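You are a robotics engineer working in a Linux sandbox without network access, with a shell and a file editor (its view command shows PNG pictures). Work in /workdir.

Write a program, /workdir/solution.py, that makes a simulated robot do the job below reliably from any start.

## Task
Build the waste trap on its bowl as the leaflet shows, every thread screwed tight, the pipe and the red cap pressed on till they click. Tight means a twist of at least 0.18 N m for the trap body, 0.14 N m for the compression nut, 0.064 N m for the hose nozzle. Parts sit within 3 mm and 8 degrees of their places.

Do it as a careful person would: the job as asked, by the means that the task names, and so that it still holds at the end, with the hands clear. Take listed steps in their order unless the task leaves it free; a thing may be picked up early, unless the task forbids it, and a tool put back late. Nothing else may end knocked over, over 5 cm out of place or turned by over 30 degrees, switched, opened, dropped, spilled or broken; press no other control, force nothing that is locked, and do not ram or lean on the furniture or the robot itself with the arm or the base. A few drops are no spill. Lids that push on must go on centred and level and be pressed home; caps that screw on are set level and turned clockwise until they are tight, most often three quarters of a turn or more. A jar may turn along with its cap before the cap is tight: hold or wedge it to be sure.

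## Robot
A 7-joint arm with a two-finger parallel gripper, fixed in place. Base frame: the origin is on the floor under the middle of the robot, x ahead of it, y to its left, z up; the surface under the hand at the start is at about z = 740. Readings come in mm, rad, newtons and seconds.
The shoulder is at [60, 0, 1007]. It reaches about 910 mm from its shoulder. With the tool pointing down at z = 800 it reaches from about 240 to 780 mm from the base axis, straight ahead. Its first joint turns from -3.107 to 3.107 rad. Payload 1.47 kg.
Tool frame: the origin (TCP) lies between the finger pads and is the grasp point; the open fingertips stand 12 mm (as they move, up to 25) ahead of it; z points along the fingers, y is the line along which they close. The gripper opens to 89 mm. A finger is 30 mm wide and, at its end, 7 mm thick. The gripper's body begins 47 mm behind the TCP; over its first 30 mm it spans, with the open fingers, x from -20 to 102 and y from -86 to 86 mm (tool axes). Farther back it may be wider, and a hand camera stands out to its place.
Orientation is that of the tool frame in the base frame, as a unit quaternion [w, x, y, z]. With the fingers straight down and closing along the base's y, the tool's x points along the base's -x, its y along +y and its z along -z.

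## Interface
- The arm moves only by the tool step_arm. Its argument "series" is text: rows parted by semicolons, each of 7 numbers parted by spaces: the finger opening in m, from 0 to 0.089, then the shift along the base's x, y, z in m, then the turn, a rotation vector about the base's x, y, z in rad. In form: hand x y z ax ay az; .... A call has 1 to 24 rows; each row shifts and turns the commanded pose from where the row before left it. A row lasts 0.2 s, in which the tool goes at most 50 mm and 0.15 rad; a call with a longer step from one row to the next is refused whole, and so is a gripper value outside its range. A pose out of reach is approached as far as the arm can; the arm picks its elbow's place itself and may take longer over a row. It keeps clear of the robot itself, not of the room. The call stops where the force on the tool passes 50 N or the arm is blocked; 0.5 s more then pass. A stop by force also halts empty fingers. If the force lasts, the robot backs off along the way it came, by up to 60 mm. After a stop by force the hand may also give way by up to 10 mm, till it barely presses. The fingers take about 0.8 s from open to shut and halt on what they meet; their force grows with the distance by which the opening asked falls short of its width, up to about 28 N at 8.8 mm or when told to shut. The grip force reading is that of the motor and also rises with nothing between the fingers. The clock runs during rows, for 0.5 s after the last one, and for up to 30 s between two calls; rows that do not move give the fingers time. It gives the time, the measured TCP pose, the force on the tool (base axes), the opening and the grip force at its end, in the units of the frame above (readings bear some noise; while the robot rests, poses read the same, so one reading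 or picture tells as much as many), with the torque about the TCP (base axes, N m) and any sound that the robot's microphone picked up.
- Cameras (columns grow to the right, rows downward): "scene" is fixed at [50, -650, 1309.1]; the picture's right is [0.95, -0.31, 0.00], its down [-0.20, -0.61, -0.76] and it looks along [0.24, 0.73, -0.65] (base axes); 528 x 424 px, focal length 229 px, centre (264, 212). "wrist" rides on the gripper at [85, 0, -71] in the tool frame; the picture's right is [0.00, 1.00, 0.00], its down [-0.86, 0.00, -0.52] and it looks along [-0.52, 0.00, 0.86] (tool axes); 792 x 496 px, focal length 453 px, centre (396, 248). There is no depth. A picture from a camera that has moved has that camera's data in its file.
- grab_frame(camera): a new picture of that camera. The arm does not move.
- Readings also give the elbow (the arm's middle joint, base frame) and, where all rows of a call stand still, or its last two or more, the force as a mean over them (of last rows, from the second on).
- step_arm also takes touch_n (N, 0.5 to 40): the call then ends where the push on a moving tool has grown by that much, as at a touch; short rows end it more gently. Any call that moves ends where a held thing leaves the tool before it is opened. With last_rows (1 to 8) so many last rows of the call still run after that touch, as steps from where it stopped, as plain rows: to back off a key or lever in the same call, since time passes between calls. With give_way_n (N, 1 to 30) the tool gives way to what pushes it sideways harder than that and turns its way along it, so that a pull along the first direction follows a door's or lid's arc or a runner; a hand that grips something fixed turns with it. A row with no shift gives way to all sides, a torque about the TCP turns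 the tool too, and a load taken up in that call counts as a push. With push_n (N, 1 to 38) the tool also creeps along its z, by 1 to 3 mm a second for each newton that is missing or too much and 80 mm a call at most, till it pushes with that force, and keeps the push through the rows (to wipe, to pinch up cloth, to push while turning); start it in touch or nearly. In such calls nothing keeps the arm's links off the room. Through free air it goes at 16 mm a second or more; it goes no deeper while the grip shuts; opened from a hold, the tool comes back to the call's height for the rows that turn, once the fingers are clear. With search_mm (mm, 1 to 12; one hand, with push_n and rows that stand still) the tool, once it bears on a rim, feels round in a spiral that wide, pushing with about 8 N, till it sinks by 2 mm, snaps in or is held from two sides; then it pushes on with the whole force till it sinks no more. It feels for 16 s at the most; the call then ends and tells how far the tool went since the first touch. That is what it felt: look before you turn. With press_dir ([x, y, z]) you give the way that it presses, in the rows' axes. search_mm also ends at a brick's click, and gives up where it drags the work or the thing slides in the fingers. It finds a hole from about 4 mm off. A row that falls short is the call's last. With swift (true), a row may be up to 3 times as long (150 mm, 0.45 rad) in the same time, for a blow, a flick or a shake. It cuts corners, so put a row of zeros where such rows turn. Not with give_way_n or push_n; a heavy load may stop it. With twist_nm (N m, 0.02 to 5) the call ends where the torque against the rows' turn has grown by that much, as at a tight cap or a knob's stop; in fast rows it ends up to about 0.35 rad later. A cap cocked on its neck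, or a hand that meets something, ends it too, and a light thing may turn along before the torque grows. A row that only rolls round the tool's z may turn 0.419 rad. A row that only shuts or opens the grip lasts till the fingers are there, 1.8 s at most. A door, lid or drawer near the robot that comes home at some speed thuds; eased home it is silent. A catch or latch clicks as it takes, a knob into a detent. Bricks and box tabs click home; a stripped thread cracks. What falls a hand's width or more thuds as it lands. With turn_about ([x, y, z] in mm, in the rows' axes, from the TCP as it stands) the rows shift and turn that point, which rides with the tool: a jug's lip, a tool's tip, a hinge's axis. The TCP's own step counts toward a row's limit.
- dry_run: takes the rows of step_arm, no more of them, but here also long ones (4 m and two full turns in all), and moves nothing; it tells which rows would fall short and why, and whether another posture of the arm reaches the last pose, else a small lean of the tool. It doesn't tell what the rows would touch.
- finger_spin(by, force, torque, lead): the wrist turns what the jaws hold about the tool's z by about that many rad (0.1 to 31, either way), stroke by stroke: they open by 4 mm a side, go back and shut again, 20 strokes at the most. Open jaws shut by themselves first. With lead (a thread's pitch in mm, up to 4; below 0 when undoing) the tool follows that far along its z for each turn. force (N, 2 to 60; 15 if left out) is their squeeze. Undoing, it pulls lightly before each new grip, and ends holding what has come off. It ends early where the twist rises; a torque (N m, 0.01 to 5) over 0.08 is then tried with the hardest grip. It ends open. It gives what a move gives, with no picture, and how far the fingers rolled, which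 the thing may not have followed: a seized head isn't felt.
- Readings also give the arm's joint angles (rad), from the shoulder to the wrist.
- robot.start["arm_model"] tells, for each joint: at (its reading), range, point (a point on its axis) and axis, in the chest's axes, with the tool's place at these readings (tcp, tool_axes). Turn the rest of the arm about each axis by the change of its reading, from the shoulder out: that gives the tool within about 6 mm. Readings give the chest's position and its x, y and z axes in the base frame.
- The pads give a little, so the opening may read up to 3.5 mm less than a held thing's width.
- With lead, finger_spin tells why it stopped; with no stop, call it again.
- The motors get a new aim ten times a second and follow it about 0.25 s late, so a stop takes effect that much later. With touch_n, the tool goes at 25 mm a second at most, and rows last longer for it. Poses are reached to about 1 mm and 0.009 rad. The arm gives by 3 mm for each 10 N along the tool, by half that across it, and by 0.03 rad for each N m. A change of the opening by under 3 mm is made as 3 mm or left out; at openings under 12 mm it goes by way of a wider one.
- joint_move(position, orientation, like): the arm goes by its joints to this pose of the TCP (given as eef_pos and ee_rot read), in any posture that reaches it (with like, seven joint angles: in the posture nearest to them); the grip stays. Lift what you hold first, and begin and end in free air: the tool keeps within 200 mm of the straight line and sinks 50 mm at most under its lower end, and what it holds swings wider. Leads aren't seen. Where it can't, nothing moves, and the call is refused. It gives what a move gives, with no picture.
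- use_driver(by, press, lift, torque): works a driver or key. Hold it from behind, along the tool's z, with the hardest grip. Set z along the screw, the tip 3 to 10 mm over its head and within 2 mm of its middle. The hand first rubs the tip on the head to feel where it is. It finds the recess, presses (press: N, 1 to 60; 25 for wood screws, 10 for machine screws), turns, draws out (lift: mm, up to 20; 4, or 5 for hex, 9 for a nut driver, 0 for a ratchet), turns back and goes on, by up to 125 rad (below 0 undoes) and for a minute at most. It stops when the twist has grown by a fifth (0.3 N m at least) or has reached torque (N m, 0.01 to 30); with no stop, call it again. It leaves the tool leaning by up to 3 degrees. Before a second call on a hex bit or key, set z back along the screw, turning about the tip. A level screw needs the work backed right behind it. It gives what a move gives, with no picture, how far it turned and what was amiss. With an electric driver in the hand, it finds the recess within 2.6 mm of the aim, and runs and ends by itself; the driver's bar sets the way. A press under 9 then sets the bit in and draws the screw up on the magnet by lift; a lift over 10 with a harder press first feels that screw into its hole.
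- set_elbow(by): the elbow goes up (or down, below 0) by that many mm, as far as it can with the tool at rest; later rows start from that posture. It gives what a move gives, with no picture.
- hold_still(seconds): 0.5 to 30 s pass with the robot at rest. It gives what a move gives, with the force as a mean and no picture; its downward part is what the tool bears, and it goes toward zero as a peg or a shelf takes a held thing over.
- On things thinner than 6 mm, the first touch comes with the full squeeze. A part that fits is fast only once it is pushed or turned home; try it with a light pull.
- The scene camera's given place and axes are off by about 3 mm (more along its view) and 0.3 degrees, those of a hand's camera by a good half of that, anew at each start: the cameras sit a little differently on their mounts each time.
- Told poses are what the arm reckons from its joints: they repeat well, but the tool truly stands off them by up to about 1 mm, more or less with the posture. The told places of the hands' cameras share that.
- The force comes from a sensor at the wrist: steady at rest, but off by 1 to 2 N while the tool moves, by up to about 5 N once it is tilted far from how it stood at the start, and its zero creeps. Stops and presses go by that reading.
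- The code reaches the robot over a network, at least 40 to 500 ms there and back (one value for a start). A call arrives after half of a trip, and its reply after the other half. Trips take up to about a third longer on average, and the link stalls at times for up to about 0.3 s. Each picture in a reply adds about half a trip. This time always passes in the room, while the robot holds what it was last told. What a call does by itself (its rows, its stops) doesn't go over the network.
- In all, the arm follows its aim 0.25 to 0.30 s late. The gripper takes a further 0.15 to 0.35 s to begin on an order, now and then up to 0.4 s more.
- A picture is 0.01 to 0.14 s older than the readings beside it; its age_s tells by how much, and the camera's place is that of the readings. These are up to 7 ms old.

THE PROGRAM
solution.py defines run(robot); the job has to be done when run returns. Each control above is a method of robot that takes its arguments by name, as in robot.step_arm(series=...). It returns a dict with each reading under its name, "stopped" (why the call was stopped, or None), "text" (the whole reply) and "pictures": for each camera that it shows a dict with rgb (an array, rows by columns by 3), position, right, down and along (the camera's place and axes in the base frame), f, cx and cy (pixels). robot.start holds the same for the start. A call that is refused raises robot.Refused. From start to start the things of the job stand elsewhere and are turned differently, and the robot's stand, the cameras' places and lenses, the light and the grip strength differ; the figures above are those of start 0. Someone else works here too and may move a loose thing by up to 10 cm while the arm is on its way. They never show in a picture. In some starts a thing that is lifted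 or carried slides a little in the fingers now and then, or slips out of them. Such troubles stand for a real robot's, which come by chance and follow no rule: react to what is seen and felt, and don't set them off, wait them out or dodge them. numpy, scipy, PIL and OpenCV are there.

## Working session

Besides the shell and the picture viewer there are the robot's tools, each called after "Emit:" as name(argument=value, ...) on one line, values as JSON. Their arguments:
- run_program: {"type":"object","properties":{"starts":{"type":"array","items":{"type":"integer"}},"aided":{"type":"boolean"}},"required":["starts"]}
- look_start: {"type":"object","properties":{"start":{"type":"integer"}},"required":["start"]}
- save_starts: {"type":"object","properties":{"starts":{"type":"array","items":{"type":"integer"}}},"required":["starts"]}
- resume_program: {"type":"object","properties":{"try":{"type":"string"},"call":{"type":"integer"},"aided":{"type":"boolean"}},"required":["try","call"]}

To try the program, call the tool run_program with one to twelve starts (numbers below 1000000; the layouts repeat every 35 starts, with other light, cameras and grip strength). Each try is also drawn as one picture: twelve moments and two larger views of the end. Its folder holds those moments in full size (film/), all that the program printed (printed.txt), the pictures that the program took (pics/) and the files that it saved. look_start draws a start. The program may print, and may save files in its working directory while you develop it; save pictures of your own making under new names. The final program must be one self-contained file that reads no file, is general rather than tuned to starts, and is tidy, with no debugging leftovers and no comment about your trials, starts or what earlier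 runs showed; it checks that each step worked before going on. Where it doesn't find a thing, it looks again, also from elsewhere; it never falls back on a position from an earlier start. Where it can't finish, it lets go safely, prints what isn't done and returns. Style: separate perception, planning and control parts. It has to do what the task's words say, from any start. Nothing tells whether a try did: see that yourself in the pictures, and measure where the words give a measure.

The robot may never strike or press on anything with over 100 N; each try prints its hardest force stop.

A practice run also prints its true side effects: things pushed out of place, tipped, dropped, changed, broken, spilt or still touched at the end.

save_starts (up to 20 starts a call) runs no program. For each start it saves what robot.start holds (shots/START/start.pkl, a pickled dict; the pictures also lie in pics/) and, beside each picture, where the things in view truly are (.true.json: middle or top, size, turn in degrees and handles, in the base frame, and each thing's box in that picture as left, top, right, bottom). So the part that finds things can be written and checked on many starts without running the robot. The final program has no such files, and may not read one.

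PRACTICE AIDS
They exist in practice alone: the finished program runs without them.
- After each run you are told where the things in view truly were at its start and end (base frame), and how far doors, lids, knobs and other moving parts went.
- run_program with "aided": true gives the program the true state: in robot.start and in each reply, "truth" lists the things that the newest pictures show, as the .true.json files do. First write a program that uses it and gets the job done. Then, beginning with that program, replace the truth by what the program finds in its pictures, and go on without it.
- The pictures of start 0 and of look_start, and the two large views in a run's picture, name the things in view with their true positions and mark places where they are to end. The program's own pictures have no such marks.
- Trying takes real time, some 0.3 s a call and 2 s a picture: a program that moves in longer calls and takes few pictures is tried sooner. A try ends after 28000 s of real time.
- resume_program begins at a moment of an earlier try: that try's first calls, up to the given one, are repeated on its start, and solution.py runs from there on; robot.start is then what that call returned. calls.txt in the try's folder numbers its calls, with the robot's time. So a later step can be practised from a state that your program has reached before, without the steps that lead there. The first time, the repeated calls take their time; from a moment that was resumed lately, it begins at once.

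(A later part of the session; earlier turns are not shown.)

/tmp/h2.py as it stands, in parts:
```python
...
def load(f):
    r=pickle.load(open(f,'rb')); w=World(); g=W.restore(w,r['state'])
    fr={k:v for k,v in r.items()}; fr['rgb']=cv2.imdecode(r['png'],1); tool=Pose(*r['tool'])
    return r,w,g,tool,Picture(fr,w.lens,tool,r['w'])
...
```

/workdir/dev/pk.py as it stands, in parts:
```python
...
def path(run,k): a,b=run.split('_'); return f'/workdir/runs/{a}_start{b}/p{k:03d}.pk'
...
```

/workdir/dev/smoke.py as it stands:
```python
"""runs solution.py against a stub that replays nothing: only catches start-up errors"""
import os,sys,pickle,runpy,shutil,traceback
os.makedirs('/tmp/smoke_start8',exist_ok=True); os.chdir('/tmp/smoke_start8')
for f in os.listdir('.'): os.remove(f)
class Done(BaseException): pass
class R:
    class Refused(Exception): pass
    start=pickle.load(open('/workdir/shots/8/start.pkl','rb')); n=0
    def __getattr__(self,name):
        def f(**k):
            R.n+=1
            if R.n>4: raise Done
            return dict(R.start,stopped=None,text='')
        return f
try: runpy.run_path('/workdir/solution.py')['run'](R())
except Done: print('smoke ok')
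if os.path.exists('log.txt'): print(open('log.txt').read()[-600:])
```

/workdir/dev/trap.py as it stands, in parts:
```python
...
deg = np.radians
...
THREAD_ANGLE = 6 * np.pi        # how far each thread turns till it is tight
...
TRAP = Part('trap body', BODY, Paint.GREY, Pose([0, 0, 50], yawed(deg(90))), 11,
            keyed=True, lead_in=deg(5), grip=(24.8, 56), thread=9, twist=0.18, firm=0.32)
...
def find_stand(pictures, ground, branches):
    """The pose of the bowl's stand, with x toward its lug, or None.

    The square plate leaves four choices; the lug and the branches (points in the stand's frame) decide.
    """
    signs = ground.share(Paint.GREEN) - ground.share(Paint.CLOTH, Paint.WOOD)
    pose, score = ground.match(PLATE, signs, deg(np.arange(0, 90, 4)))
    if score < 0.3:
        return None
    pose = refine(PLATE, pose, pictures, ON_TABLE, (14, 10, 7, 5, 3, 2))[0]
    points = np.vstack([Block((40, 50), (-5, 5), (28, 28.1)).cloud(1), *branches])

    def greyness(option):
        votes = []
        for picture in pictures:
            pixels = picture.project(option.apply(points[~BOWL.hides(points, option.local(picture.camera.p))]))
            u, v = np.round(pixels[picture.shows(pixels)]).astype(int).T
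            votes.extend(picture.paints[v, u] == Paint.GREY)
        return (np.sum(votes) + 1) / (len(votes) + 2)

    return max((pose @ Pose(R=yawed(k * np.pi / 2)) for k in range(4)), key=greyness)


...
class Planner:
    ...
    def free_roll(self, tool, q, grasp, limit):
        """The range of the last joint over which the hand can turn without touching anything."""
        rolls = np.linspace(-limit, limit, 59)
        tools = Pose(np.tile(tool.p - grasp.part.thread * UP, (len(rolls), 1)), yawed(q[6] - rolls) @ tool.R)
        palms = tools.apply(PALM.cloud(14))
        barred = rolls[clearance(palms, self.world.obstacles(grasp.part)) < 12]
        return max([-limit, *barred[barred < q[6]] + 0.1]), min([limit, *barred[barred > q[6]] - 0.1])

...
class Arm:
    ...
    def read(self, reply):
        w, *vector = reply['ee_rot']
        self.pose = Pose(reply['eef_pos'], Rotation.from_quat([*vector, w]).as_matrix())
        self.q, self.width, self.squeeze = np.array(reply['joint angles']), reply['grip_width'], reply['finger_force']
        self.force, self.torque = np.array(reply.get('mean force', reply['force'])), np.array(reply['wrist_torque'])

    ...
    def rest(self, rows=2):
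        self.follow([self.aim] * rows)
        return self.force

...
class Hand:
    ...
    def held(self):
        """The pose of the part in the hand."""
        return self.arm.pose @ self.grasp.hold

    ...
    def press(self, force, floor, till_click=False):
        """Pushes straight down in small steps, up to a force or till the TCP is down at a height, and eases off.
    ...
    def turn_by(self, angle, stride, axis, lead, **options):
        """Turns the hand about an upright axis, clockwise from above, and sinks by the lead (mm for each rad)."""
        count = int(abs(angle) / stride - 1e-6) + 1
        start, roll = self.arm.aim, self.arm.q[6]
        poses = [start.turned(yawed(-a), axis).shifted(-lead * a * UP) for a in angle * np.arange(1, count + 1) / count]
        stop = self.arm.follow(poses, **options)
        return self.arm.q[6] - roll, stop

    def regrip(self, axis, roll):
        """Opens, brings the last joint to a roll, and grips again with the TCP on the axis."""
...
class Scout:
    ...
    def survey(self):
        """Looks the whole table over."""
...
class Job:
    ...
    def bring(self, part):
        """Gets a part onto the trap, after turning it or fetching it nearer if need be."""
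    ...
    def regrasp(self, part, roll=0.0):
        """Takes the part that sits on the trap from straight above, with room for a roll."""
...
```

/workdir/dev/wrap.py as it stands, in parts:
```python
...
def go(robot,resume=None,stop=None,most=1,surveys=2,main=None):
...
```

```bash
cd /workdir; cat dev/wrap.py; for r in 081 082 083 084; do echo == $r; tail -40 runs/${r}_*/printed.txt | cut -c1-200; done
```

```text
"""dev wrapper: logging, picture saving, checkpoints"""
import sys, os, pickle, time, functools, traceback, importlib.util
os.environ.setdefault('OMP_NUM_THREADS','1'); os.environ.setdefault('OPENBLAS_NUM_THREADS','1')
import numpy as np, cv2
cv2.setNumThreads(1)
import trap
from trap import *
np.set_printoptions(precision=1,suppress=True,linewidth=200)
LOG=open('log.txt' if 'start' in os.getcwd() else os.devnull,'a'); S=dict(n=0,pic=0,t=0,depth=0,truth={},fresh={})
TN={'red cap':'blanking cap'}
def say(*a): print(*a,file=LOG,flush=True)
def fmt(x):
    if isinstance(x,Pose):
        if x.p.ndim>1: return f'poses{len(x)}'
        return f'<{x.p} t{np.degrees(x.tilt):.1f} y{np.degrees(x.yaw):.1f}>'
    if isinstance(x,Part): return x.name
    if isinstance(x,Grasp): return f'G(w{x.width:.0f}/{x.opening:.0f} {fmt(x.hold)})'
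    if isinstance(x,Transfer): return f'T({fmt(x.grasp)} rest {fmt(x.rest)})'
    if isinstance(x,Picture): return f'pic{x.k}'
    if isinstance(x,Sighting): return f'S({fmt(x.pose)} o{x.outline:.2f} s{x.sharpness:.2f} m{x.merit:.2f})'
    if isinstance(x,(list,tuple)): return '['+' '.join(fmt(y) for y in x[:4])+(' ..' if len(x)>4 else '')+']'
    if isinstance(x,(float,np.floating)): return f'{x:.3g}'
    if isinstance(x,(np.ndarray,int,str,bool,np.bool_,type(None))): return str(x)
    return ''
def tr(name):
    t=S['truth'].get(TN.get(name,name))
    return f"true@{S['pic']-S['fresh'][t['name']]}:{t['centre']} t{t['tilt']} y{t['yaw']} z{t['foot_top_z']}" if t else ''
def traced(owner,name,before=False):
    f=getattr(owner,name)
    @functools.wraps(f)
    def g(*a,**k):
        args=' '.join(fmt(x) for x in a).strip(); pad='  '*S['depth']; c=time.process_time()
        if before: say(f"== {pad}{name}({args}) #{S['n']} t={S['t']:.0f}")
        S['depth']+=1
        try: r=f(*a,**k)
        except Setback as e: say(f'== {pad}{name} SETBACK {e}'); raise
        finally: S['depth']-=1
        part=next((x for x in a if isinstance(x,Part)),None); extra=tr(part.name) if part and name in TRUE else ''
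        P=r.pose if isinstance(r,Sighting) else r
        if extra and isinstance(P,Pose) and name in('search','recheck','read_on_trap'): extra=f'mid{P.apply(part.shape.middle)} '+extra
        if name=='track_stand' or name=='read_stand': extra=fmt(a[0].stand)+tr('trap bowl stand')
        c=time.process_time()-c
        if name in ('carry','close_on','touch_down','press','tighten','read_hold','track_stand','read_on_trap','transfer'): args=''
        if not before or r is not None: say(f"== {pad}{name}{'' if before else '('+args+')'} -> {fmt(r)} {extra}"+(f' cpu{c:.0f}' if c>3 and not before else ''))
        return r
    setattr(owner,name,g)
TRUE=('search','recheck','read_on_trap','read_hold')
SKIP=('t','eef_pos','ee_rot','force','mean force','wrist_torque','grip_width','finger_force','joint angles','elbow','chest position','chest axes',"joints allow a turn about the tool's z of")
def install():
    call=Arm.call
    def logged(self,control,**k):
        r=call(self,control,**k); S['n']+=1; S['t']=r.get('t',S['t'])
        for t in r.get('truth') or []: S['truth'][t['name']]=t; S['fresh'][t['name']]=S['pic']+(control=='grab_frame')
        if control!='grab_frame':
            extra=[l[:70] for l in r['text'].split('\n') if l.split(':')[0] not in SKIP]
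            rows=k.get('series',''); opt={a:b for a,b in k.items() if a not in('series','position','orientation','like')}
            say(f"#{S['n']} {control[:5]}{rows.count(';')+1 if rows else ''} {opt or ''} p={self.pose.p} tl={np.degrees(angle_between(self.pose.axis,-UP)):.1f} j7={self.q[6]:.2f} F={self.force} T={r['wrist_torque']} w={self.width}/{self.opening:.0f} ff={r['finger_force']}",extra or '')
        if 'heard' in r['text']: say('== HEARD',[l for l in r['text'].split('\n') if 'heard' in l],f"#{S['n']}")
        return r
    Arm.call=logged
    init=Picture.__init__
    def pic(self,frame,lens,tool,opening,*a):
        init(self,frame,lens,tool,opening,*a); S['pic']+=1; self.k=S['pic']
        pickle.dump(dict({a:b for a,b in frame.items() if a!='rgb'},png=cv2.imencode('.jpg',frame['rgb'],[1,97,cv2.IMWRITE_JPEG_SAMPLING_FACTOR,cv2.IMWRITE_JPEG_SAMPLING_FACTOR_444])[1],tool=(tool.p,tool.R),w=opening,n=S['n'],
            truth=dict(S['truth']),fresh=dict(S['fresh']),state=state(S['job'])),open(f'p{self.k:03d}.pk','wb'))
    Picture.__init__=pic
    for o,names,before in BEFORE:
        for n in names.split():
            if hasattr(o,n): traced(o,n,before)
    fit=Job.fit
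    def fit2(self,part):
        if part in self.world.built: return True
        if S.get('stop')==part.name: return False
        pickle.dump((S['n'],S['pic'],state(self)),open(f"ck{PARTS.index(part)}.pk",'wb')); say(f"== ======== {part.name} call {S['n']} cpu {time.process_time():.0f}")
        return fit(self,part)
    Job.fit=fit2
    rec=Job.recover
    def rec2(self,*a):
        S['setbacks']=S.get('setbacks',0)+1
        if S['setbacks']>S['most']: raise Abort
        return rec(self,*a)
    Job.recover=rec2
    sv=Scout.survey
    def sv2(self):
        if self.surveys>=S['surveys']: raise Abort
        return sv(self)
    Scout.survey=sv2
class Abort(Exception): pass
BEFORE=[(Job,'shove pick put_down hover set_on regrasp press_home screw_home recover',True),(Scout,'survey find_loose find_stand inspect',True),(Hand,'screw unscrew',True),(Job,'thumb',False),
        (Hand,'carry close_on press touch_down',False),(Arm,'spin',False),(Planner,'transfer shove',False),(World,'read_layout read_stand track_stand recheck read_on_trap',False),(trap,'search read_hold',False)]
def state(job):
    w=job.world; nm={id(v):k for k,v in vars(trap).items() if isinstance(v,Shape)}; P=lambda p: None if p is None else (p.p,p.R); g=job.hand.grasp
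    return dict(mount=P(w.lens.mount),cast=w.lens.cast,offsets=list(w.lens.offsets),outline=w.outline,boards=[(nm[id(a)],P(b)) for a,b in w.boards],leaflet=[P(b) for a,b in w.leaflet],stand=P(w.stand),
        built={p.name:P(v) for p,v in w.built.items()},loose={p.name:P(v) for p,v in w.loose.items()},left={p.name:P(v) for p,v in w.left.items()},perched={p.name:P(v) for p,v in w.perched.items()},grasp=g and (g.part.name,P(g.hold),g.width,g.opening))
def restore(w,d):
    by={p.name:p for p in PARTS}; P=lambda p: None if p is None else Pose(*p)
    w.lens.mount,w.lens.cast,w.lens.offsets,w.outline=P(d['mount']),d['cast'],list(d['offsets']),d['outline']
    w.boards=[(getattr(trap,n),P(p)) for n,p in d['boards']]; w.leaflet=[(LEAFLET,P(p)) for p in d['leaflet']]; w.stand=P(d['stand'])
    w.built={by[n]:P(p) for n,p in d['built'].items()}; w.loose={by[n]:P(p) for n,p in d['loose'].items()}
    w.perched={by[n]:P(p) for n,p in d.get('perched',{}).items()}
    w.left={by[n]:P(p) for n,p in d.get('left',{}).items()}
    return d['grasp'] and Grasp(by[d['grasp'][0]],P(d['grasp'][1]),*d['grasp'][2:])
def inject(parts,far=(15,60)):
    """practice: lets parts fall beside the trap"""
    hover=Job.hover; rng=np.random.default_rng(sum(map(ord,os.getcwd()))); todo=list(parts)
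    def h(self):
        r=hover(self); g=self.hand.grasp
        if g.part in todo:
            todo.remove(g.part); say('== INJECT')
            for _ in range(50):
                v=rng.uniform(*far)*heading(rng.uniform(0,6.3))
                if g.part not in PITFALLS or flat_distance(self.hand.held.p+v,self.world.seat(PITFALLS[g.part]).p)>45: break
            self.arm.shift(v+8*UP); self.arm.set_opening(g.width+14); self.arm.set_opening(max(g.width-6,0)); self.hand.check_hold()
            return hover(self)
        return r
    Job.hover=h
def go(robot,resume=None,stop=None,most=1,surveys=2,main=None):
    install(); S.update(stop=stop,most=most,surveys=surveys)
    if 'arm_model' not in robot.start or 'eef_pos' not in robot.start:
        base=pickle.load(open('/workdir/shots/8/start.pkl','rb'))
        if 'eef_pos' not in robot.start: robot.start=dict(robot.hold_still(seconds=0.5))
        robot.start={**robot.start,'arm_model':base['arm_model']}
    job=S['job']=Job(robot)
    if resume:
        r=pickle.load(open(resume,'rb'))
        S['n'],S['pic'],d=(r['n'],int(resume[-6:-3]),r['state']) if isinstance(r,dict) else r; job.hand.grasp=g=restore(job.world,d)
        if g: job.arm.opening=g.width-WALL_SQUEEZE if g.part.ring else 0
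    try: main(job) if main else job.run()
    except Abort: say('== ABORT'); print('ABORT')
    except Exception: say('== CRASH',traceback.format_exc()); print('CRASH')
    say(f"== END t={S['t']:.0f} cpu={time.process_time():.0f}")
== 081
zero j7 -54.0 Tz 0.21 {'trap bowl': -149.0, 'trap body': -143.0, 'compressi': -51.0, 'inlet pip': 83.0, 'hose nozz': 163.0}
undo j7 -54.4 Tz 0.10 {'trap bowl': -149.0, 'trap body': -143.0, 'compressi': -51.0, 'inlet pip': 83.0, 'hose nozz': 163.0}
undo j7 -55.3 Tz 0.07 {'trap bowl': -149.0, 'trap body': -143.0, 'compressi': -51.0, 'inlet pip': 83.0, 'hose nozz': 163.0}
undo j7 -56.2 Tz -0.27 {'trap bowl': -149.0, 'trap body': -143.0, 'compressi': -51.0, 'inlet pip': 83.0, 'hose nozz': 163.0}
undo j7 -57.2 Tz -0.10 {'trap bowl': -149.0, 'trap body': -143.0, 'compressi': -51.0, 'inlet pip': 83.0, 'hose nozz': 163.0}
undo j7 -58.1 Tz -0.21 {'trap bowl': -149.0, 'trap body': -143.0, 'compressi': -51.0, 'inlet pip': 83.0, 'hose nozz': 163.0}
undo j7 -59.5 Tz -0.11 {'trap bowl': -149.0, 'trap body': -143.0, 'compressi': -51.0, 'inlet pip': 83.0, 'hose nozz': 163.0}
undo j7 -60.7 Tz 0.18 {'trap bowl': -149.0, 'trap body': -143.0, 'compressi': -51.0, 'inlet pip': 83.0, 'hose nozz': 163.0}
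undo j7 -61.5 Tz -0.10 {'trap bowl': -149.0, 'trap body': -143.0, 'compressi': -51.0, 'inlet pip': 83.0, 'hose nozz': 163.0}
undo j7 -62.3 Tz -0.12 {'trap bowl': -148.0, 'trap body': -142.0, 'compressi': -51.0, 'inlet pip': 83.0, 'hose nozz': 163.0}
undo j7 -62.9 Tz 0.04 {'trap bowl': -148.0, 'trap body': -142.0, 'compressi': -51.0, 'inlet pip': 83.0, 'hose nozz': 163.0}
undo j7 -64.0 Tz -0.02 {'trap bowl': -148.0, 'trap body': -141.0, 'compressi': -51.0, 'inlet pip': 83.0, 'hose nozz': 163.0}
undo j7 -64.3 Tz -0.06 {'trap bowl': -148.0, 'trap body': -141.0, 'compressi': -51.0, 'inlet pip': 83.0, 'hose nozz': 163.0}
undo j7 -65.8 Tz 0.05 {'trap bowl': -148.0, 'trap body': -139.0, 'compressi': -51.0, 'inlet pip': 83.0, 'hose nozz': 163.0}
undo j7 -66.6 Tz 0.02 {'trap bowl': -148.0, 'trap body': -139.0, 'compressi': -51.0, 'inlet pip': 83.0, 'hose nozz': 163.0}
== 082
zero hand 105.1 aim 104.9 Tz 0.10+-0.12 F [-0.1  0.3  0.5] stand -149.0  body -143.0
on   hand 103.2 aim 102.9 Tz 0.08+-0.17 F [-0.3  1.2  0.3] stand -149.0  body -143.0
on   hand 100.9 aim 100.9 Tz 0.12+-0.17 F [-0.2  0.  -0.1] stand -149.0  body -143.0
on   hand 98.9 aim 98.9 Tz 0.20+-0.21 F [-0.2  0.7  0.2] stand -149.0  body -144.0
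on   hand 96.9 aim 96.9 Tz 0.20+-0.15 F [0.5 3.  0.1] stand -149.0  body -144.0
on   hand 94.8 aim 94.9 Tz 0.07+-0.16 F [-0.5  0.1  2.3] stand -149.0  body -144.0
on   hand 92.8 aim 92.9 Tz 0.09+-0.18 F [-0.2  0.6  0.3] stand -149.0  body -144.0
on   hand 90.6 aim 90.8 Tz -0.05+-0.10 F [-0.2  1.2  0.4] stand -149.0  body -144.0
on   hand 88.7 aim 88.8 Tz -0.08+-0.16 F [0.4 1.6 0.3] stand -149.0  body -144.0
on   hand 86.8 aim 86.8 Tz 0.23+-0.15 F [0.4 0.5 0.1] stand -149.0  body -144.0
on   hand 84.8 aim 84.8 Tz 0.04+-0.19 F [0.2 0.  0.2] stand -149.0  body -144.0
on   hand 82.9 aim 82.8 Tz 0.07+-0.18 F [0.2 0.  0. ] stand -149.0  body -144.0
on   hand 80.8 aim 80.8 Tz -0.05+-0.15 F [0.3 3.4 1.4] stand -149.0  body -144.0
undo hand 82.9 aim 82.8 Tz 0.01+-0.18 F [-0.2 -2.1  0.1] stand -149.0  body -144.0
undo hand 85.1 aim 84.8 Tz -0.10+-0.20 F [0.2 3.1 0.1] stand -148.0  body -143.0
undo hand 86.7 aim 86.8 Tz -0.09+-0.22 F [0.2 0.1 0.5] stand -148.0  body -143.0
undo hand 88.5 aim 88.8 Tz -0.18+-0.27 F [ 0.1 -0.3  0.4] stand -148.0  body -143.0
undo hand 90.6 aim 90.8 Tz 0.07+-0.15 F [0.1 0.7 0.4] stand -148.0  body -141.0
undo hand 92.8 aim 92.9 Tz -0.00+-0.02 F [-0.7  0.3 -4.4] stand -148.0  body -139.0
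undo hand 94.6 aim 94.9 Tz -0.02+-0.02 F [-3.6  1.1 -1.6] stand -148.0  body -137.0
undo hand 96.6 aim 96.9 Tz 0.01+-0.03 F [-0.1  0.2 -1.6] stand -148.0  body -135.0
undo hand 98.9 aim 98.9 Tz -0.00+-0.02 F [-3.9  0.8 -1.5] stand -148.0  body -132.0
undo hand 100.8 aim 100.9 Tz 0.00+-0.02 F [-0.5  0.5 -1.7] stand -148.0  body -131.0
undo hand 102.7 aim 102.9 Tz -0.01+-0.02 F [-0.2  0.4 -1.4] stand -148.0  body -129.0
undo hand 105.0 aim 104.9 Tz -0.01+-0.02 F [-0.1  0.3 -1.6] stand -148.0  body -126.0
undo hand 106.8 aim 106.9 Tz -0.00+-0.02 F [ 0.2  0.8 -1.8] stand -148.0  body -124.0
undo hand 109.0 aim 108.9 Tz -0.02+-0.02 F [ 0.2  0.4 -1.7] stand -148.0  body -122.0
== 083
zero hand 30.0 aim 30.2 Tz -0.01+-0.00 F [ 0.1 -0.   0.2] stand -154.0  pipe -154.0 ozzle -173.0
on   hand 28.2 aim 28.2 Tz 0.10+-0.01 F [0.  0.1 0.1] stand -154.0  pipe -154.0 ozzle -175.0
on   hand 26.4 aim 26.2 Tz 0.12+-0.05 F [ 0.2 -0.1  0.3] stand -154.0  pipe -154.0 ozzle -176.0
on   hand 24.4 aim 24.2 Tz 0.11+-0.02 F [0.1 0.1 0.3] stand -154.0  pipe -154.0 ozzle -176.0
on   hand 22.3 aim 22.2 Tz 0.02+-0.01 F [0.  0.3 0.2] stand -154.0  pipe -154.0 ozzle -176.0
on   hand 20.1 aim 20.1 Tz -0.05+-0.08 F [-0.4  0.3  0.2] stand -154.0  pipe -154.0 ozzle -176.0
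on   hand 18.3 aim 18.1 Tz 0.20+-0.03 F [ 0.4 -0.4  0.2] stand -154.0  pipe -154.0 ozzle -176.0
on   hand 16.6 aim 16.1 Tz 0.20+-0.07 F [ 0.4 -0.   0.2] stand -154.0  pipe -154.0 ozzle -176.0
on   hand 14.9 aim 14.1 Tz 0.34+-0.03 F [ 2.4 -0.6  0.2] stand -154.0  pipe -154.0 ozzle -177.0
on   hand 12.9 aim 12.1 Tz 0.33+-0.04 F [ 0.1 -1.   0.4] stand -154.0  pipe -154.0 ozzle -177.0
on   hand 10.6 aim 10.1 Tz 0.36+-0.02 F [ 0.2 -2.7  0.2] stand -154.0  pipe -154.0 ozzle -177.0
on   hand 8.4 aim 8.1 Tz 0.31+-0.01 F [ 2.  -0.9  0. ] stand -154.0  pipe -154.0 ozzle -177.0
on   hand 6.3 aim 6.1 Tz 0.18+-0.06 F [ 0.4 -3.1  0.6] stand -154.0  pipe -154.0 ozzle -177.0
undo hand 8.1 aim 8.1 Tz -0.02+-0.02 F [-1.3 -0.7  0.1] stand -154.0  pipe -154.0 ozzle -175.0
undo hand 10.1 aim 10.1 Tz 0.07+-0.05 F [-1.3 -2.   0.3] stand -154.0  pipe -154.0 ozzle -174.0
undo hand 11.8 aim 12.1 Tz -0.10+-0.02 F [-0.4 -0.   0.1] stand -154.0  pipe -154.0 ozzle -172.0
undo hand 14.0 aim 14.1 Tz -0.10+-0.01 F [-0.1  0.1  0. ] stand -154.0  pipe -154.0 ozzle -170.0
undo hand 15.9 aim 16.1 Tz -0.09+-0.01 F [-0.1  0.2  0.2] stand -154.0  pipe -154.0 ozzle -168.0
undo hand 17.9 aim 18.1 Tz -0.06+-0.01 F [-0.2  0.3  0.2] stand -154.0  pipe -154.0 ozzle -167.0
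undo hand 20.0 aim 20.1 Tz -0.07+-0.01 F [-0.   0.   0.2] stand -154.0  pipe -154.0 ozzle -164.0
undo hand 22.0 aim 22.2 Tz -0.07+-0.01 F [-0.3  0.2  0.1] stand -154.0  pipe -154.0 ozzle -163.0
undo hand 24.0 aim 24.2 Tz -0.06+-0.01 F [-0.3  0.1  0.1] stand -154.0  pipe -154.0 ozzle -161.0
undo hand 26.1 aim 26.2 Tz -0.05+-0.01 F [-0.3  0.2 -0.1] stand -154.0  pipe -154.0 ozzle -159.0
undo hand 28.2 aim 28.2 Tz -0.04+-0.01 F [-0.1  0.1 -0.2] stand -154.0  pipe -154.0 ozzle -156.0
undo hand 30.0 aim 30.2 Tz -0.03+-0.01 F [ 0.1 -0.1 -0.1] stand -154.0  pipe -154.0 ozzle -155.0
undo hand 32.2 aim 32.2 Tz -0.02+-0.00 F [ 0.  -0.1  0.1] stand -154.0  pipe -153.0 ozzle -153.0
undo hand 34.1 aim 34.2 Tz -0.02+-0.00 F [-0.5 -0.  -0.2] stand -154.0  pipe -153.0 ozzle -151.0
== 084
zero hand 60.0 aim 59.9 Tz -0.01+-0.00 stand -154.0  body -154.0 n nut -106.0
on   hand 58.0 aim 57.9 Tz -0.00+-0.02 stand -154.0  body -154.0 n nut -108.0
on   hand 56.5 aim 55.9 Tz 0.42+-0.08 stand -154.0  body -155.0 n nut -109.0
on   hand 54.6 aim 53.9 Tz 0.54+-0.09 stand -155.0  body -156.0 n nut -110.0
on   hand 53.0 aim 51.9 Tz 0.62+-0.08 stand -156.0  body -157.0 n nut -112.0
on   hand 50.6 aim 49.9 Tz 0.54+-0.10 stand -157.0  body -159.0 n nut -114.0
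on   hand 48.8 aim 47.9 Tz 0.60+-0.05 stand -158.0  body -161.0 n nut -115.0
undo hand 49.8 aim 49.9 Tz -0.01+-0.00 stand -158.0  body -161.0 n nut -114.0
undo hand 52.0 aim 51.9 Tz -0.02+-0.01 stand -158.0  body -161.0 n nut -112.0
undo hand 53.7 aim 53.9 Tz 0.02+-0.01 stand -158.0  body -161.0 n nut -111.0
undo hand 55.5 aim 55.9 Tz -0.19+-0.03 stand -158.0  body -161.0 n nut -109.0
undo hand 57.6 aim 57.9 Tz -0.15+-0.03 stand -158.0  body -160.0 n nut -107.0
undo hand 59.6 aim 59.9 Tz -0.17+-0.03 stand -158.0  body -160.0 n nut -105.0
undo hand 61.8 aim 61.9 Tz -0.10+-0.01 stand -158.0  body -160.0 n nut -103.0
undo hand 63.6 aim 63.9 Tz -0.16+-0.02 stand -158.0  body -160.0 n nut -101.0
undo hand 65.7 aim 65.9 Tz -0.14+-0.02 stand -158.0  body -160.0 n nut -99.0
undo hand 67.8 aim 67.9 Tz -0.01+-0.01 stand -158.0  body -160.0 n nut -97.0
undo hand 70.0 aim 69.9 Tz -0.01+-0.00 stand -158.0  body -160.0 n nut -95.0
undo hand 71.7 aim 71.9 Tz -0.11+-0.01 stand -158.0  body -160.0 n nut -93.0
undo hand 73.7 aim 73.9 Tz -0.10+-0.02 stand -158.0  body -160.0 n nut -91.0
undo hand 75.9 aim 75.9 Tz -0.02+-0.00 stand -158.0  body -160.0 n nut -89.0
undo hand 78.0 aim 77.9 Tz -0.08+-0.01 stand -158.0  body -160.0 n nut -87.0
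undo hand 79.9 aim 79.9 Tz -0.08+-0.00 stand -158.0  body -160.0 n nut -85.0
undo hand 82.1 aim 81.9 Tz -0.05+-0.00 stand -158.0  body -160.0 n nut -83.0
undo hand 84.0 aim 83.9 Tz -0.02+-0.01 stand -158.0  body -160.0 n nut -81.0
```

```bash
cd /workdir; cat > solution.py <<'E'
import sys; sys.path.insert(0,'/workdir/dev')
import wrap as dev, numpy as np
from trap import *
NAMES=['trap bowl stand','trap body']
def main(job):
    part=TRAP; w,arm,hand=job.world,job.arm,job.hand
    w.perched[part]=w.built.pop(part)
    TRAP.grip=(26.9,34)
    job.regrasp(part)
    print('width',arm.width,'hand yaw',np.degrees(arm.pose.yaw),'body',np.degrees(hand.held.yaw))
    def row(tag):
        T=[]
        for i in range(6): arm.rest(1); T.append(arm.torque[2])
        f=arm.robot.grab_frame(camera='wrist'); t={x['name']:x['yaw'] for x in f.get('truth',[])}
        print(tag,f'hand {np.degrees(arm.pose.yaw):.1f} aim {np.degrees(arm.aim.yaw):.1f} Tz {np.mean(T):.2f}+-{np.std(T):.2f} F {arm.force}',*[f'{k[-5:]} {t.get(k)}' for k in NAMES])
    row('zero')
    for i in range(8):
        hand.turn_by(deg(1.5),0.1,hand.held.p,0); row('on  ')
    for i in range(12):
        hand.turn_by(-deg(1.5),0.1,hand.held.p,0); row('undo')
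def run(robot): dev.go(robot,resume='/workdir/runs/079_start351/ck2.pk',main=main)
E
python3 dev/smoke.py 2>&1 | tail -3
```

```text
#164 joint  p=[ 409.   343.5 1078.5] tl=0.0 j7=-2.36 F=[0. 0. 0.] T=[0.0, 0.0, 0.0] w=88.7/63 ff=0.1 ['']
#165 step_1  p=[ 409.   343.5 1078.5] tl=0.0 j7=-2.36 F=[0. 0. 0.] T=[0.0, 0.0, 0.0] w=88.7/63 ff=0.1 ['']
```

Emit:
resume_program(try="079_start351", call=161, aided=true)

```text
start 351: the program ran to its end; ended at 555 s after 176 calls; force stops 0; side effects: st body is still touched; picture: runs/085_start351/film.png
truly, at the start (base frame, mm): trap bowl stand middle [403.0, 407.0, 770.0], turned -148.0 degrees; sealing ring middle [222.0, 529.0, 768.0], turned -51.0 degrees; compression washer middle [160.0, 607.0, 769.0], turned -51.0 degrees; flat washer middle [633.0, 172.0, 768.0], turned -35.0 degrees; trap body middle [277.0, 647.0, 787.0], turned -78.0 degrees; compression nut middle [232.0, 737.0, 761.0], turned -51.0 degrees; inlet pipe middle [732.0, 217.0, 764.0], turned 83.0 degrees; hose nozzle middle [599.0, 234.0, 769.0], turned 163.0 degrees; blanking cap middle [618.0, 332.0, 758.0], turned -55.0 degrees; trap parts board middle [246.0, 612.0, 754.0], turned -51.0 degrees
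truly, at the end (base frame, mm): trap bowl stand middle [402.0, 407.0, 770.0], turned -148.0 degrees; compression washer middle [160.0, 607.0, 769.0], turned -51.0 degrees; flat washer middle [633.0, 172.0, 768.0], turned -35.0 degrees; trap body middle [412.0, 399.0, 825.0], turned -129.0 degrees; compression nut middle [232.0, 737.0, 761.0], turned -51.0 degrees; inlet pipe middle [732.0, 217.0, 764.0], turned 83.0 degrees; hose nozzle middle [599.0, 234.0, 769.0], turned 163.0 degrees; blanking cap middle [618.0, 332.0, 758.0], turned -55.0 degrees; trap parts board middle [246.0, 612.0, 754.0], turned -51.0 degrees; inlet parts board middle [624.0, 264.0, 759.0], turned -35.0 degrees; trap leaflet middle [636.0, 652.0, 873.0], turned -46.0 degrees
width 53.7 hand yaw 119.89929633747073 body -52.98554947348465
zero hand 119.7 aim 119.9 Tz -0.12+-0.04 F [-0.6  0.7  0.3] stand -149.0  body -143.0
on   hand 118.2 aim 118.5 Tz 0.00+-0.13 F [-0.3  0.8  0.2] stand -149.0  body -143.0
on   hand 116.7 aim 117.0 Tz -0.05+-0.13 F [-0.8  1.5  0.3] stand -149.0  body -143.0
on   hand 115.3 aim 115.5 Tz -0.12+-0.07 F [-0.1  4.2  0.5] stand -148.0  body -143.0
on   hand 113.9 aim 114.0 Tz -0.11+-0.10 F [-1.5  2.9  0.7] stand -148.0  body -142.0
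on   hand 112.6 aim 112.5 Tz 0.12+-0.07 F [0.3 3.6 0.2] stand -148.0  body -142.0
on   hand 111.3 aim 111.0 Tz 0.34+-0.15 F [-3.2  0.   0.4] stand -148.0  body -143.0
on   hand 110.1 aim 109.5 Tz 0.38+-0.13 F [0.1 0.1 0.3] stand -149.0  body -144.0
on   hand 108.6 aim 108.0 Tz 0.29+-0.11 F [ 0.3 -0.4  0.1] stand -149.0  body -145.0
undo hand 110.0 aim 109.5 Tz 0.19+-0.09 F [0.  0.5 0.9] stand -149.0  body -145.0
undo hand 110.8 aim 111.0 Tz -0.13+-0.13 F [-0.   0.1  1.9] stand -149.0  body -145.0
undo hand 112.0 aim 112.5 Tz -0.33+-0.08 F [-1.6 -0.2  0.5] stand -149.0  body -144.0
undo hand 113.7 aim 114.0 Tz -0.31+-0.02 F [-2.8  0.   0.4] stand -148.0  body -142.0
undo hand 115.5 aim 115.5 Tz -0.04+-0.04 F [ 0.1 -0.1  0.8] stand -148.0  body -140.0
undo hand 117.0 aim 117.0 Tz -0.00+-0.01 F [0.1 0.8 0.3] stand -148.0  body -138.0
undo hand 118.2 aim 118.5 Tz -0.01+-0.02 F [-0.1  0.8  0.1] stand -148.0  body -137.0
undo hand 119.7 aim 119.9 Tz -0.02+-0.02 F [-0.1  0.5  0.7] stand -148.0  body -135.0
undo hand 121.4 aim 121.4 Tz -0.01+-0.01 F [0.1 0.4 0.6] stand -148.0  body -133.0
undo hand 123.0 aim 122.9 Tz 0.00+-0.01 F [0.2 0.5 0.9] stand -148.0  body -132.0
undo hand 124.5 aim 124.4 Tz 0.01+-0.01 F [0.5 0.8 0.9] stand -148.0  body -131.0
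undo hand 125.9 aim 125.9 Tz 0.00+-0.02 F [0.2 0.7 0.8] stand -148.0  body -129.0
```

```bash
cd /workdir; python3 - <<'E'
s=open('solution.py').read()
a=s.index("    row('zero')"); b=s.index("def run(robot)")
s=s[:a]+"""    row('zero')
    hand.turn_by(-deg(24),0.1,hand.held.p,0); row('back')
    for i in range(26):
        hand.turn_by(deg(2),0.1,hand.held.p,0); row('on  ')
    for i in range(20):
        hand.turn_by(-deg(2),0.1,hand.held.p,0); row('undo')
"""+s[b:]
s=s.replace("range(6)","range(4)")
open('solution.py','w').write(s)
E
```

```text
(no output)
```

Emit:
resume_program(try="079_start351", call=161, aided=true)

```text
start 351: the program ran to its end; ended at 666 s after 296 calls; force stops 0; side effects: st body is still touched; picture: runs/086_start351/film.png
truly, at the start (base frame, mm): trap bowl stand middle [403.0, 407.0, 770.0], turned -148.0 degrees; sealing ring middle [222.0, 529.0, 768.0], turned -51.0 degrees; compression washer middle [160.0, 607.0, 769.0], turned -51.0 degrees; flat washer middle [633.0, 172.0, 768.0], turned -35.0 degrees; trap body middle [277.0, 647.0, 787.0], turned -78.0 degrees; compression nut middle [232.0, 737.0, 761.0], turned -51.0 degrees; inlet pipe middle [732.0, 217.0, 764.0], turned 83.0 degrees; hose nozzle middle [599.0, 234.0, 769.0], turned 163.0 degrees; blanking cap middle [618.0, 332.0, 758.0], turned -55.0 degrees; trap parts board middle [246.0, 612.0, 754.0], turned -51.0 degrees
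truly, at the end (base frame, mm): trap bowl stand middle [403.0, 405.0, 770.0], turned -152.0 degrees; compression washer middle [160.0, 607.0, 769.0], turned -51.0 degrees; flat washer middle [633.0, 172.0, 768.0], turned -35.0 degrees; trap body middle [414.0, 398.0, 825.0], turned -123.0 degrees; compression nut middle [232.0, 737.0, 761.0], turned -51.0 degrees; inlet pipe middle [732.0, 217.0, 764.0], turned 83.0 degrees; hose nozzle middle [599.0, 234.0, 769.0], turned 163.0 degrees; blanking cap middle [618.0, 332.0, 758.0], turned -55.0 degrees; trap parts board middle [246.0, 612.0, 754.0], turned -51.0 degrees; inlet parts board middle [624.0, 264.0, 759.0], turned -35.0 degrees; trap leaflet middle [636.0, 652.0, 873.0], turned -46.0 degrees
18 F [ 0.3 -0.5  0.4] stand -149.0  body -144.0
on   hand 108.2 aim 107.8 Tz 0.45+-0.07 F [ 0.3 -0.   0.6] stand -149.0  body -144.0
on   hand 106.3 aim 105.8 Tz 0.48+-0.15 F [ 0.4 -0.8  0.5] stand -149.0  body -145.0
on   hand 104.3 aim 103.8 Tz 0.40+-0.11 F [ 0.3  0.2 -0.2] stand -150.0  body -146.0
on   hand 102.1 aim 101.8 Tz 0.20+-0.08 F [-0.   0.   0.1] stand -151.0  body -147.0
on   hand 100.0 aim 99.8 Tz 0.28+-0.19 F [-0.   0.7  1.5] stand -151.0  body -147.0
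on   hand 98.1 aim 97.8 Tz 0.30+-0.23 F [0.  1.9 0.5] stand -151.0  body -148.0
on   hand 96.2 aim 95.8 Tz 0.54+-0.06 F [0.7 3.4 0.5] stand -152.0  body -148.0
on   hand 94.0 aim 93.8 Tz 0.43+-0.24 F [-0.7  4.2  0.3] stand -152.0  body -149.0
on   hand 92.1 aim 91.8 Tz 0.45+-0.05 F [0.4 3.6 0.4] stand -153.0  body -150.0
undo hand 93.6 aim 93.8 Tz -0.06+-0.24 F [-0.2 -1.4  0.8] stand -153.0  body -150.0
undo hand 95.8 aim 95.8 Tz 0.04+-0.12 F [-0.3 -2.5  0.8] stand -153.0  body -150.0
undo hand 97.9 aim 97.8 Tz 0.04+-0.23 F [-0.7 -2.2  0.5] stand -153.0  body -150.0
undo hand 100.0 aim 99.8 Tz -0.02+-0.06 F [-0.3  0.5  0.8] stand -153.0  body -150.0
undo hand 101.9 aim 101.8 Tz 0.08+-0.19 F [-3.3  0.5  0.5] stand -153.0  body -150.0
undo hand 104.2 aim 103.8 Tz 0.16+-0.14 F [-3.5  1.8  0.3] stand -153.0  body -150.0
undo hand 105.5 aim 105.8 Tz -0.23+-0.11 F [-3.8  2.6  0.3] stand -153.0  body -150.0
undo hand 107.1 aim 107.8 Tz -0.29+-0.07 F [-3.8  1.3  0.8] stand -153.0  body -149.0
undo hand 109.1 aim 109.8 Tz -0.40+-0.08 F [-0.9  1.   0.9] stand -152.0  body -147.0
undo hand 111.1 aim 111.8 Tz -0.40+-0.10 F [-1.3  0.7  0.8] stand -152.0  body -146.0
undo hand 113.6 aim 113.8 Tz -0.03+-0.02 F [-0.3 -0.5  1. ] stand -152.0  body -143.0
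undo hand 115.7 aim 115.8 Tz -0.02+-0.01 F [-0.7 -0.2  1.3] stand -152.0  body -140.0
undo hand 117.7 aim 117.8 Tz -0.02+-0.01 F [-0.3  0.1  1.4] stand -152.0  body -138.0
undo hand 119.9 aim 119.8 Tz -0.00+-0.02 F [-0.8 -0.1  1.4] stand -152.0  body -135.0
undo hand 121.8 aim 121.8 Tz -0.02+-0.01 F [-0.5 -0.1  1.4] stand -152.0  body -133.0
undo hand 123.8 aim 123.8 Tz 0.00+-0.02 F [-0.3  0.8  1.1] stand -152.0  body -131.0
undo hand 125.7 aim 125.8 Tz -0.03+-0.01 F [-0.1  0.5  1. ] stand -152.0  body -129.0
undo hand 127.5 aim 127.8 Tz 0.01+-0.02 F [-0.1  0.4  1.1] stand -152.0  body -127.0
undo hand 129.6 aim 129.9 Tz 0.01+-0.01 F [-1.1 -3.4  0.7] stand -152.0  body -125.0
undo hand 131.7 aim 131.9 Tz 0.00+-0.01 F [-1.1 -4.   1.5] stand -152.0  body -123.0
```

```bash
cd /workdir; head -24 runs/086_start351/printed.txt | cut -c1-150; cat /tmp/by.py | head -40
```

```text
width 53.7 hand yaw 119.74306240315656 body -53.02138841488635
zero hand 119.7 aim 119.9 Tz -0.12+-0.06 F [-0.7  0.8  0.3] stand -149.0  body -143.0
back hand 144.0 aim 143.9 Tz -0.00+-0.03 F [-0.3  0.2  0.8] stand -149.0  body -118.0
on   hand 142.0 aim 141.9 Tz -0.01+-0.02 F [-0.6  0.6  0.8] stand -149.0  body -120.0
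on   hand 139.8 aim 139.9 Tz -0.00+-0.01 F [-0.6  0.4  0.6] stand -149.0  body -122.0
on   hand 137.9 aim 137.9 Tz -0.01+-0.02 F [-0.7  0.7  0.4] stand -149.0  body -123.0
on   hand 135.8 aim 135.9 Tz -0.02+-0.01 F [-1.4  2.8  0.4] stand -149.0  body -124.0
on   hand 133.8 aim 133.9 Tz -0.01+-0.02 F [-0.3  0.6  0.7] stand -149.0  body -126.0
on   hand 131.7 aim 131.9 Tz -0.02+-0.01 F [-1.7  2.6  0.8] stand -149.0  body -127.0
on   hand 129.7 aim 129.9 Tz -0.02+-0.01 F [0.5 4.4 0.6] stand -149.0  body -128.0
on   hand 127.7 aim 127.8 Tz -0.01+-0.01 F [-1.4  3.6  0.7] stand -149.0  body -130.0
on   hand 126.0 aim 125.8 Tz -0.02+-0.00 F [0.  4.4 0.2] stand -149.0  body -131.0
on   hand 123.9 aim 123.8 Tz -0.01+-0.02 F [-0.2  4.5  0.3] stand -149.0  body -132.0
on   hand 121.8 aim 121.8 Tz -0.02+-0.02 F [-0.3  4.2  0.7] stand -149.0  body -134.0
on   hand 119.6 aim 119.8 Tz 0.02+-0.01 F [-2.1  2.2  1.1] stand -149.0  body -136.0
on   hand 117.8 aim 117.8 Tz -0.01+-0.02 F [-2.2  1.9  1. ] stand -149.0  body -137.0
on   hand 115.9 aim 115.8 Tz -0.01+-0.02 F [0.  3.6 0.6] stand -149.0  body -139.0
on   hand 113.9 aim 113.8 Tz 0.05+-0.09 F [-2.8  1.   1. ] stand -149.0  body -141.0
on   hand 112.2 aim 111.8 Tz 0.08+-0.15 F [-0.1 -0.3  0.7] stand -149.0  body -143.0
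on   hand 110.2 aim 109.8 Tz 0.39+-0.18 F [ 0.3 -0.5  0.4] stand -149.0  body -144.0
on   hand 108.2 aim 107.8 Tz 0.45+-0.07 F [ 0.3 -0.   0.6] stand -149.0  body -144.0
on   hand 106.3 aim 105.8 Tz 0.48+-0.15 F [ 0.4 -0.8  0.5] stand -149.0  body -145.0
on   hand 104.3 aim 103.8 Tz 0.40+-0.11 F [ 0.3  0.2 -0.2] stand -150.0  body -146.0
on   hand 102.1 aim 101.8 Tz 0.20+-0.08 F [-0.   0.   0.1] stand -151.0  body -147.0
import glob,re,pickle
W=lambda a:(a+180)%360-180
for d in sorted(glob.glob('/workdir/runs/07[2689]_start*')):
    L=[l for l in open(d+'/log.txt') if l.startswith('==')]; part=''; o=[]
    for i,l in enumerate(L):
        if '========' in l: part=l
        if 'trap body' in part and 'read_on_trap() -> S' in l:
            st=next(x for x in L[:i][::-1] if 'track_stand' in x)
            se,stt=map(float,re.findall(r' y(-?[\d.]+)',st)[:2]); be,bt=map(float,re.findall(r' y(-?[\d.]+)',l)[:2])
            o.append(f'est {W(be-90-se):5.1f} true {W(bt-stt):3.0f}')
    r=pickle.load(open(sorted(glob.glob(d+'/p*.pk'))[-1],'rb'))['truth']
    print(d.split('/')[-1],' ; '.join(o),' final',W(r['trap body']['yaw']-r['trap bowl stand']['yaw']))
```

```bash
cd /workdir; cat > /tmp/ny.py <<'E'
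import glob,pickle,numpy as np
W=lambda a:(a+180)%360-180
for d in sorted(glob.glob('/workdir/runs/07[89]_start*')):
    P=[pickle.load(open(f,'rb')) for f in sorted(glob.glob(d+'/p*.pk'))]
    out=[]
    for name,base in (('trap body','trap bowl stand'),('compression nut','trap body'),('hose nozzle','inlet pipe')):
        held=[r for r in P if r['state']['grasp'] and r['state']['grasp'][0]==name and name not in r['state']['perched']]
        done=[r for r in P if name in r['state']['perched'] and not r['state']['grasp']]
        if not held or not done: out.append('-'); continue
        a=held[-1]['truth']; b=done[-1]['truth']
        out.append(f"{name[-6:]} {W((b[name]['yaw']-b[base]['yaw'])-(a[name]['yaw']-a[base]['yaw'])):5.0f} (tilt {a[name]['tilt']})")
    print(d.split('/')[-1],*out)
E
python3 /tmp/ny.py
```

```text
078_start332 p body    -1 (tilt 0) on nut   -36 (tilt 1) nozzle     2 (tilt 1)
078_start333 p body    -2 (tilt 0) on nut   -36 (tilt 1) nozzle     3 (tilt 0)
078_start334 p body     0 (tilt 0) on nut   -35 (tilt 1) nozzle     3 (tilt 0)
078_start335 p body    -2 (tilt 0) on nut   -37 (tilt 1) nozzle     0 (tilt 0)
078_start336 p body    -2 (tilt 0) on nut   -37 (tilt 1) nozzle     3 (tilt 1)
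078_start337 p body     0 (tilt 0) on nut   -29 (tilt 1) nozzle     3 (tilt 0)
078_start338 p body     0 (tilt 1) on nut    -2 (tilt 1) nozzle     9 (tilt 1)
078_start339 p body    -1 (tilt 0) on nut    -3 (tilt 1) nozzle     4 (tilt 1)
078_start340 p body    -2 (tilt 0) on nut    -5 (tilt 1) nozzle     0 (tilt 1)
078_start341 p body    -2 (tilt 0) on nut   -16 (tilt 1) nozzle     4 (tilt 0)
078_start342 p body    -4 (tilt 1) on nut     1 (tilt 1) nozzle   -11 (tilt 4)
078_start343 p body    -3 (tilt 0) on nut   -34 (tilt 1) nozzle     3 (tilt 1)
079_start342 p body    -2 (tilt 0) on nut   -34 (tilt 1) nozzle     1 (tilt 0)
079_start344 p body    -2 (tilt 0) on nut   -22 (tilt 1) nozzle     1 (tilt 1)
079_start345 p body    -2 (tilt 0) on nut    -5 (tilt 1) nozzle     3 (tilt 0)
079_start346 p body    -3 (tilt 0) on nut     1 (tilt 1) nozzle     2 (tilt 0)
079_start347 p body    -2 (tilt 0) on nut   -28 (tilt 1) nozzle     2 (tilt 0)
079_start348 p body    -2 (tilt 0) on nut     2 (tilt 1) nozzle     3 (tilt 1)
079_start349 p body    -3 (tilt 0) on nut     2 (tilt 1) nozzle     4 (tilt 1)
079_start350 p body     0 (tilt 0) on nut     0 (tilt 1) nozzle     4 (tilt 0)
079_start351 p body    -1 (tilt 0) on nut    -3 (tilt 1) nozzle     2 (tilt 1)
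079_start352 p body    -2 (tilt 0) on nut     3 (tilt 1) nozzle     0 (tilt 0)
079_start353 p body    -1 (tilt 0) on nut     2 (tilt 1) nozzle     2 (tilt 1)
079_start354 p body    -2 (tilt 0) on nut    -1 (tilt 1) nozzle     2 (tilt 1)
```

```bash
cd /workdir; sed -n 196,223p dev/src/10_shapes.py; python3 - <<'E'
import json,glob
f=sorted(glob.glob('/workdir/shots/8/pics/*.true.json'))
print(f)
print(open(f[0]).read()[:2500])
E
```

```text
TABLE = 740.0       # height of the table top
SLAB = 12.0         # thickness of the boards and of the stand's plate

BOWL = Shape(Lathe([(0, 12), (28.9, 12), (28.9, 27.9), (37.9, 27.9), (37.9, 28), (28.9, 28), (28.9, 46), (23.8, 46),
                    (23.8, 60.2), (23, 61), (20.8, 61), (20.8, 19.6), (0, 19.6)]))
SEALING_RING = Shape(Lathe([(25.3, 0), (28, 0), (28.9, 0.9), (28.9, 3.1), (28, 4), (25.3, 4), (24.4, 3.1), (24.4, 0.9)]))
BODY = Shape(Lathe([(24.7, 0), (29.9, 0), (29.9, 14), (26.9, 14), (26.9, 52.5), (24.8, 54), (24.8, 70), (23.2, 70),
                    (23.2, 66.2), (20.1, 66.2), (20.1, 14), (24.7, 14)]),
             Lathe([(15, 24), (18.9, 24), (18.9, 41.8), (21.9, 41.8), (21.9, 56), (16.7, 56), (16.7, 45), (15, 45)],
                   sideways(33)))
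BLUE_WASHER = Shape(Lathe([(20, 0), (22.4, 0), (22.7, 6.5), (22.2, 7), (20.5, 7), (20, 6.5)]))
NUT = Shape(Lathe([(25.6, 0), (28.3, 0), (28.3, 16.5), (27, 18), (21.5, 18), (20.6, 17), (20.6, 15), (25.6, 15)]))
PIPE = Shape(Lathe([(17, 0), (19, 0), (19.9, 1), (19.9, 76), (27.3, 76), (27.3, 90), (23.5, 90), (23.5, 80), (17, 80)]),
             Lathe([(0, 18), (9.5, 18), (9.5, 60), (0, 60)], sideways(52)),
             Lathe([(0, 42.5), (10.9, 45), (10.9, 70.5), (9.5, 72), (7.3, 72), (7.3, 55), (0, 55)], Pose([66, 0, 0])))
NOZZLE = Shape(Lathe([(11.3, 0), (14.3, 0), (14.3, 13), (13.2, 14), (10.4, 14), (10.4, 23.8), (9, 24.2), (9, 33.1),
                      (8.2, 34), (6.4, 34), (6.4, 12), (11.3, 12)]))
CAP = Shape(Lathe([(10, 0), (11.8, 0), (11.8, 11.8), (7, 12.6), (0, 13), (0, 10), (9.2, 10)]))
FLAT_WASHER = Shape(Lathe([(18.3, 0), (22.9, 0), (22.9, 4), (18.3, 4)]))

PLATE = Shape(Block((-70, 70), (-70, 70), (0, SLAB)))
LUG = Shape(Block((37, 51.3), (-7, 7), (14, 28)))
STAND = Shape(*BOWL.pieces, *PLATE.pieces, *LUG.pieces)
BOARD = Shape(Block((-115, 115), (-140, 140), (0, SLAB)))
TRAP_PEGS = Shape(peg(50, -70, (28.5, 26), (23.5, 28)), peg(-50, -70, (22.5, 26), (19, 28)))
INLET_PEGS = Shape(peg(60, -70, (22.5, 26), (17.3, 28)), peg(33, 64, (16, 38)))
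LEAF = Shape(Block((-210, 210), (0, 3), (0, 282), Pose([0, -96.5, 0], turn(deg(-20) * X))))
LEAFLET = Shape(*LEAF.pieces, Block((-210, 210), (-3, 0), (0, 282), Pose([0, 96.5, 0], turn(deg(20) * X))))
['/workdir/shots/8/pics/000_scene.true.json', '/workdir/shots/8/pics/000_wrist.true.json']
{"time_s": 0.0, "things": [{"name": "trap bowl stand", "centre": [358.0, 354.0, 770.0], "size": [140.0, 140.0, 61.0], "yaw": 7.0, "tilt": 0, "foot_top_z": [740.0, 801.0], "box": [234, 204, 280, 245]}, {"name": "sealing ring", "centre": [162.0, 489.0, 768.0], "size": [58.0, 58.0, 4.0], "yaw": -41.0, "tilt": 0, "foot_top_z": [766.0, 770.0], "box": [262, 270, 279, 287]}, {"name": "compression washer", "centre": [87.0, 555.0, 769.0], "size": [46.0, 46.0, 7.0], "yaw": -41.0, "tilt": 0, "foot_top_z": [766.0, 773.0], "box": [267, 302, 281, 318]}, {"name": "flat washer", "centre": [520.0, 72.0, 768.0], "size": [46.0, 46.0, 4.0], "yaw": -49.0, "tilt": 0, "foot_top_z": [766.0, 770.0]}, {"name": "trap body", "centre": [298.0, 614.0, 787.0], "size": [60.0, 86.0, 70.0], "yaw": 60.0, "tilt": 0, "foot_top_z": [752.0, 822.0], "box": [205, 262, 226, 291]}, {"name": "compression nut", "centre": [121.0, 666.0, 761.0], "size": [57.0, 57.0, 18.0], "yaw": -167.0, "tilt": 0, "foot_top_z": [752.0, 770.0], "box": [231, 320, 251, 342]}, {"name": "inlet pipe", "centre": [587.0, 200.0, 797.0], "size": [104.0, 55.0, 90.0], "yaw": -49.0, "tilt": 3, "foot_top_z": [749.0, 844.0], "box": [238, 153, 251, 177]}, {"name": "hose nozzle", "centre": [609.0, 84.0, 769.0], "size": [29.0, 29.0, 34.0], "yaw": -46.0, "tilt": 0, "foot_top_z": [752.0, 786.0], "box": [256, 154, 262, 163]}, {"name": "blanking cap", "centre": [553.0, 325.0, 758.0], "size": [24.0, 24.0, 13.0], "yaw": -112.0, "tilt": 0, "foot_top_z": [752.0, 765.0]}, {"name":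 "trap leaflet", "centre": [567.0, 585.0, 873.0], "size": [420.0, 193.0, 265.0], "yaw": -49.0, "tilt": 0, "foot_top_z": [740.0, 1005.0], "box": [101, 142, 214, 282]}, {"name": "inlet parts board", "centre": [533.0, 164.0, 759.0], "size": [230.0, 280.0, 38.0], "yaw": -49.0, "tilt": 0, "foot_top_z": [740.0, 778.0], "box": [227, 159, 288, 197]}]}
```

```bash
cd /workdir; cat > solution.py <<'E'
import sys; sys.path.insert(0,'/workdir/dev')
import wrap as dev, numpy as np
from trap import *
NAMES=['trap bowl stand','trap body']
def main(job):
    part=TRAP; w,arm,hand=job.world,job.arm,job.hand
    job.scout.survey()
    job.bring(part)
    def row(tag):
        T=[]
        for i in range(3): arm.rest(1); T.append(arm.torque[2])
        f=arm.robot.grab_frame(camera='wrist'); t={x['name']:x['yaw'] for x in f.get('truth',[])}; z={x['name']:x['centre'][2] for x in f.get('truth',[])}
        print(tag,f'hand {np.degrees(arm.pose.yaw):.1f} Tz {np.mean(T):.2f}+-{np.std(T):.2f}',*[f'{t.get(k)}' for k in NAMES],z.get('trap body'))
    row('seton')
    hand.press(3, arm.pose.p[2] - 4)
    axis, lead = hand.held.p, part.thread / THREAD_ANGLE
    low, high = hand.planner.free_roll(arm.pose, arm.q, hand.grasp, hand.ROLL_LIMIT)
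    free=THREAD_ANGLE-deg(45)
    while free > 0.02:
        if arm.q[6] > high - 0.45: hand.regrip(axis, low)
        done, stop = hand.turn_by(min(free, high - arm.q[6]), hand.BRISK, axis, lead, twist_nm=part.firm)
        free = 0 if stop else free - max(done, 0.1)
    hand.regrip(axis,low+0.3)
    row('zero')
    for i in range(32):
        hand.turn_by(deg(3),0.1,axis,lead); row('on  ')
    for i in range(16):
        hand.turn_by(-deg(3),0.1,axis,lead); row('undo')
def run(robot): dev.go(robot,main=main)
E
```

```text
(no output)
```

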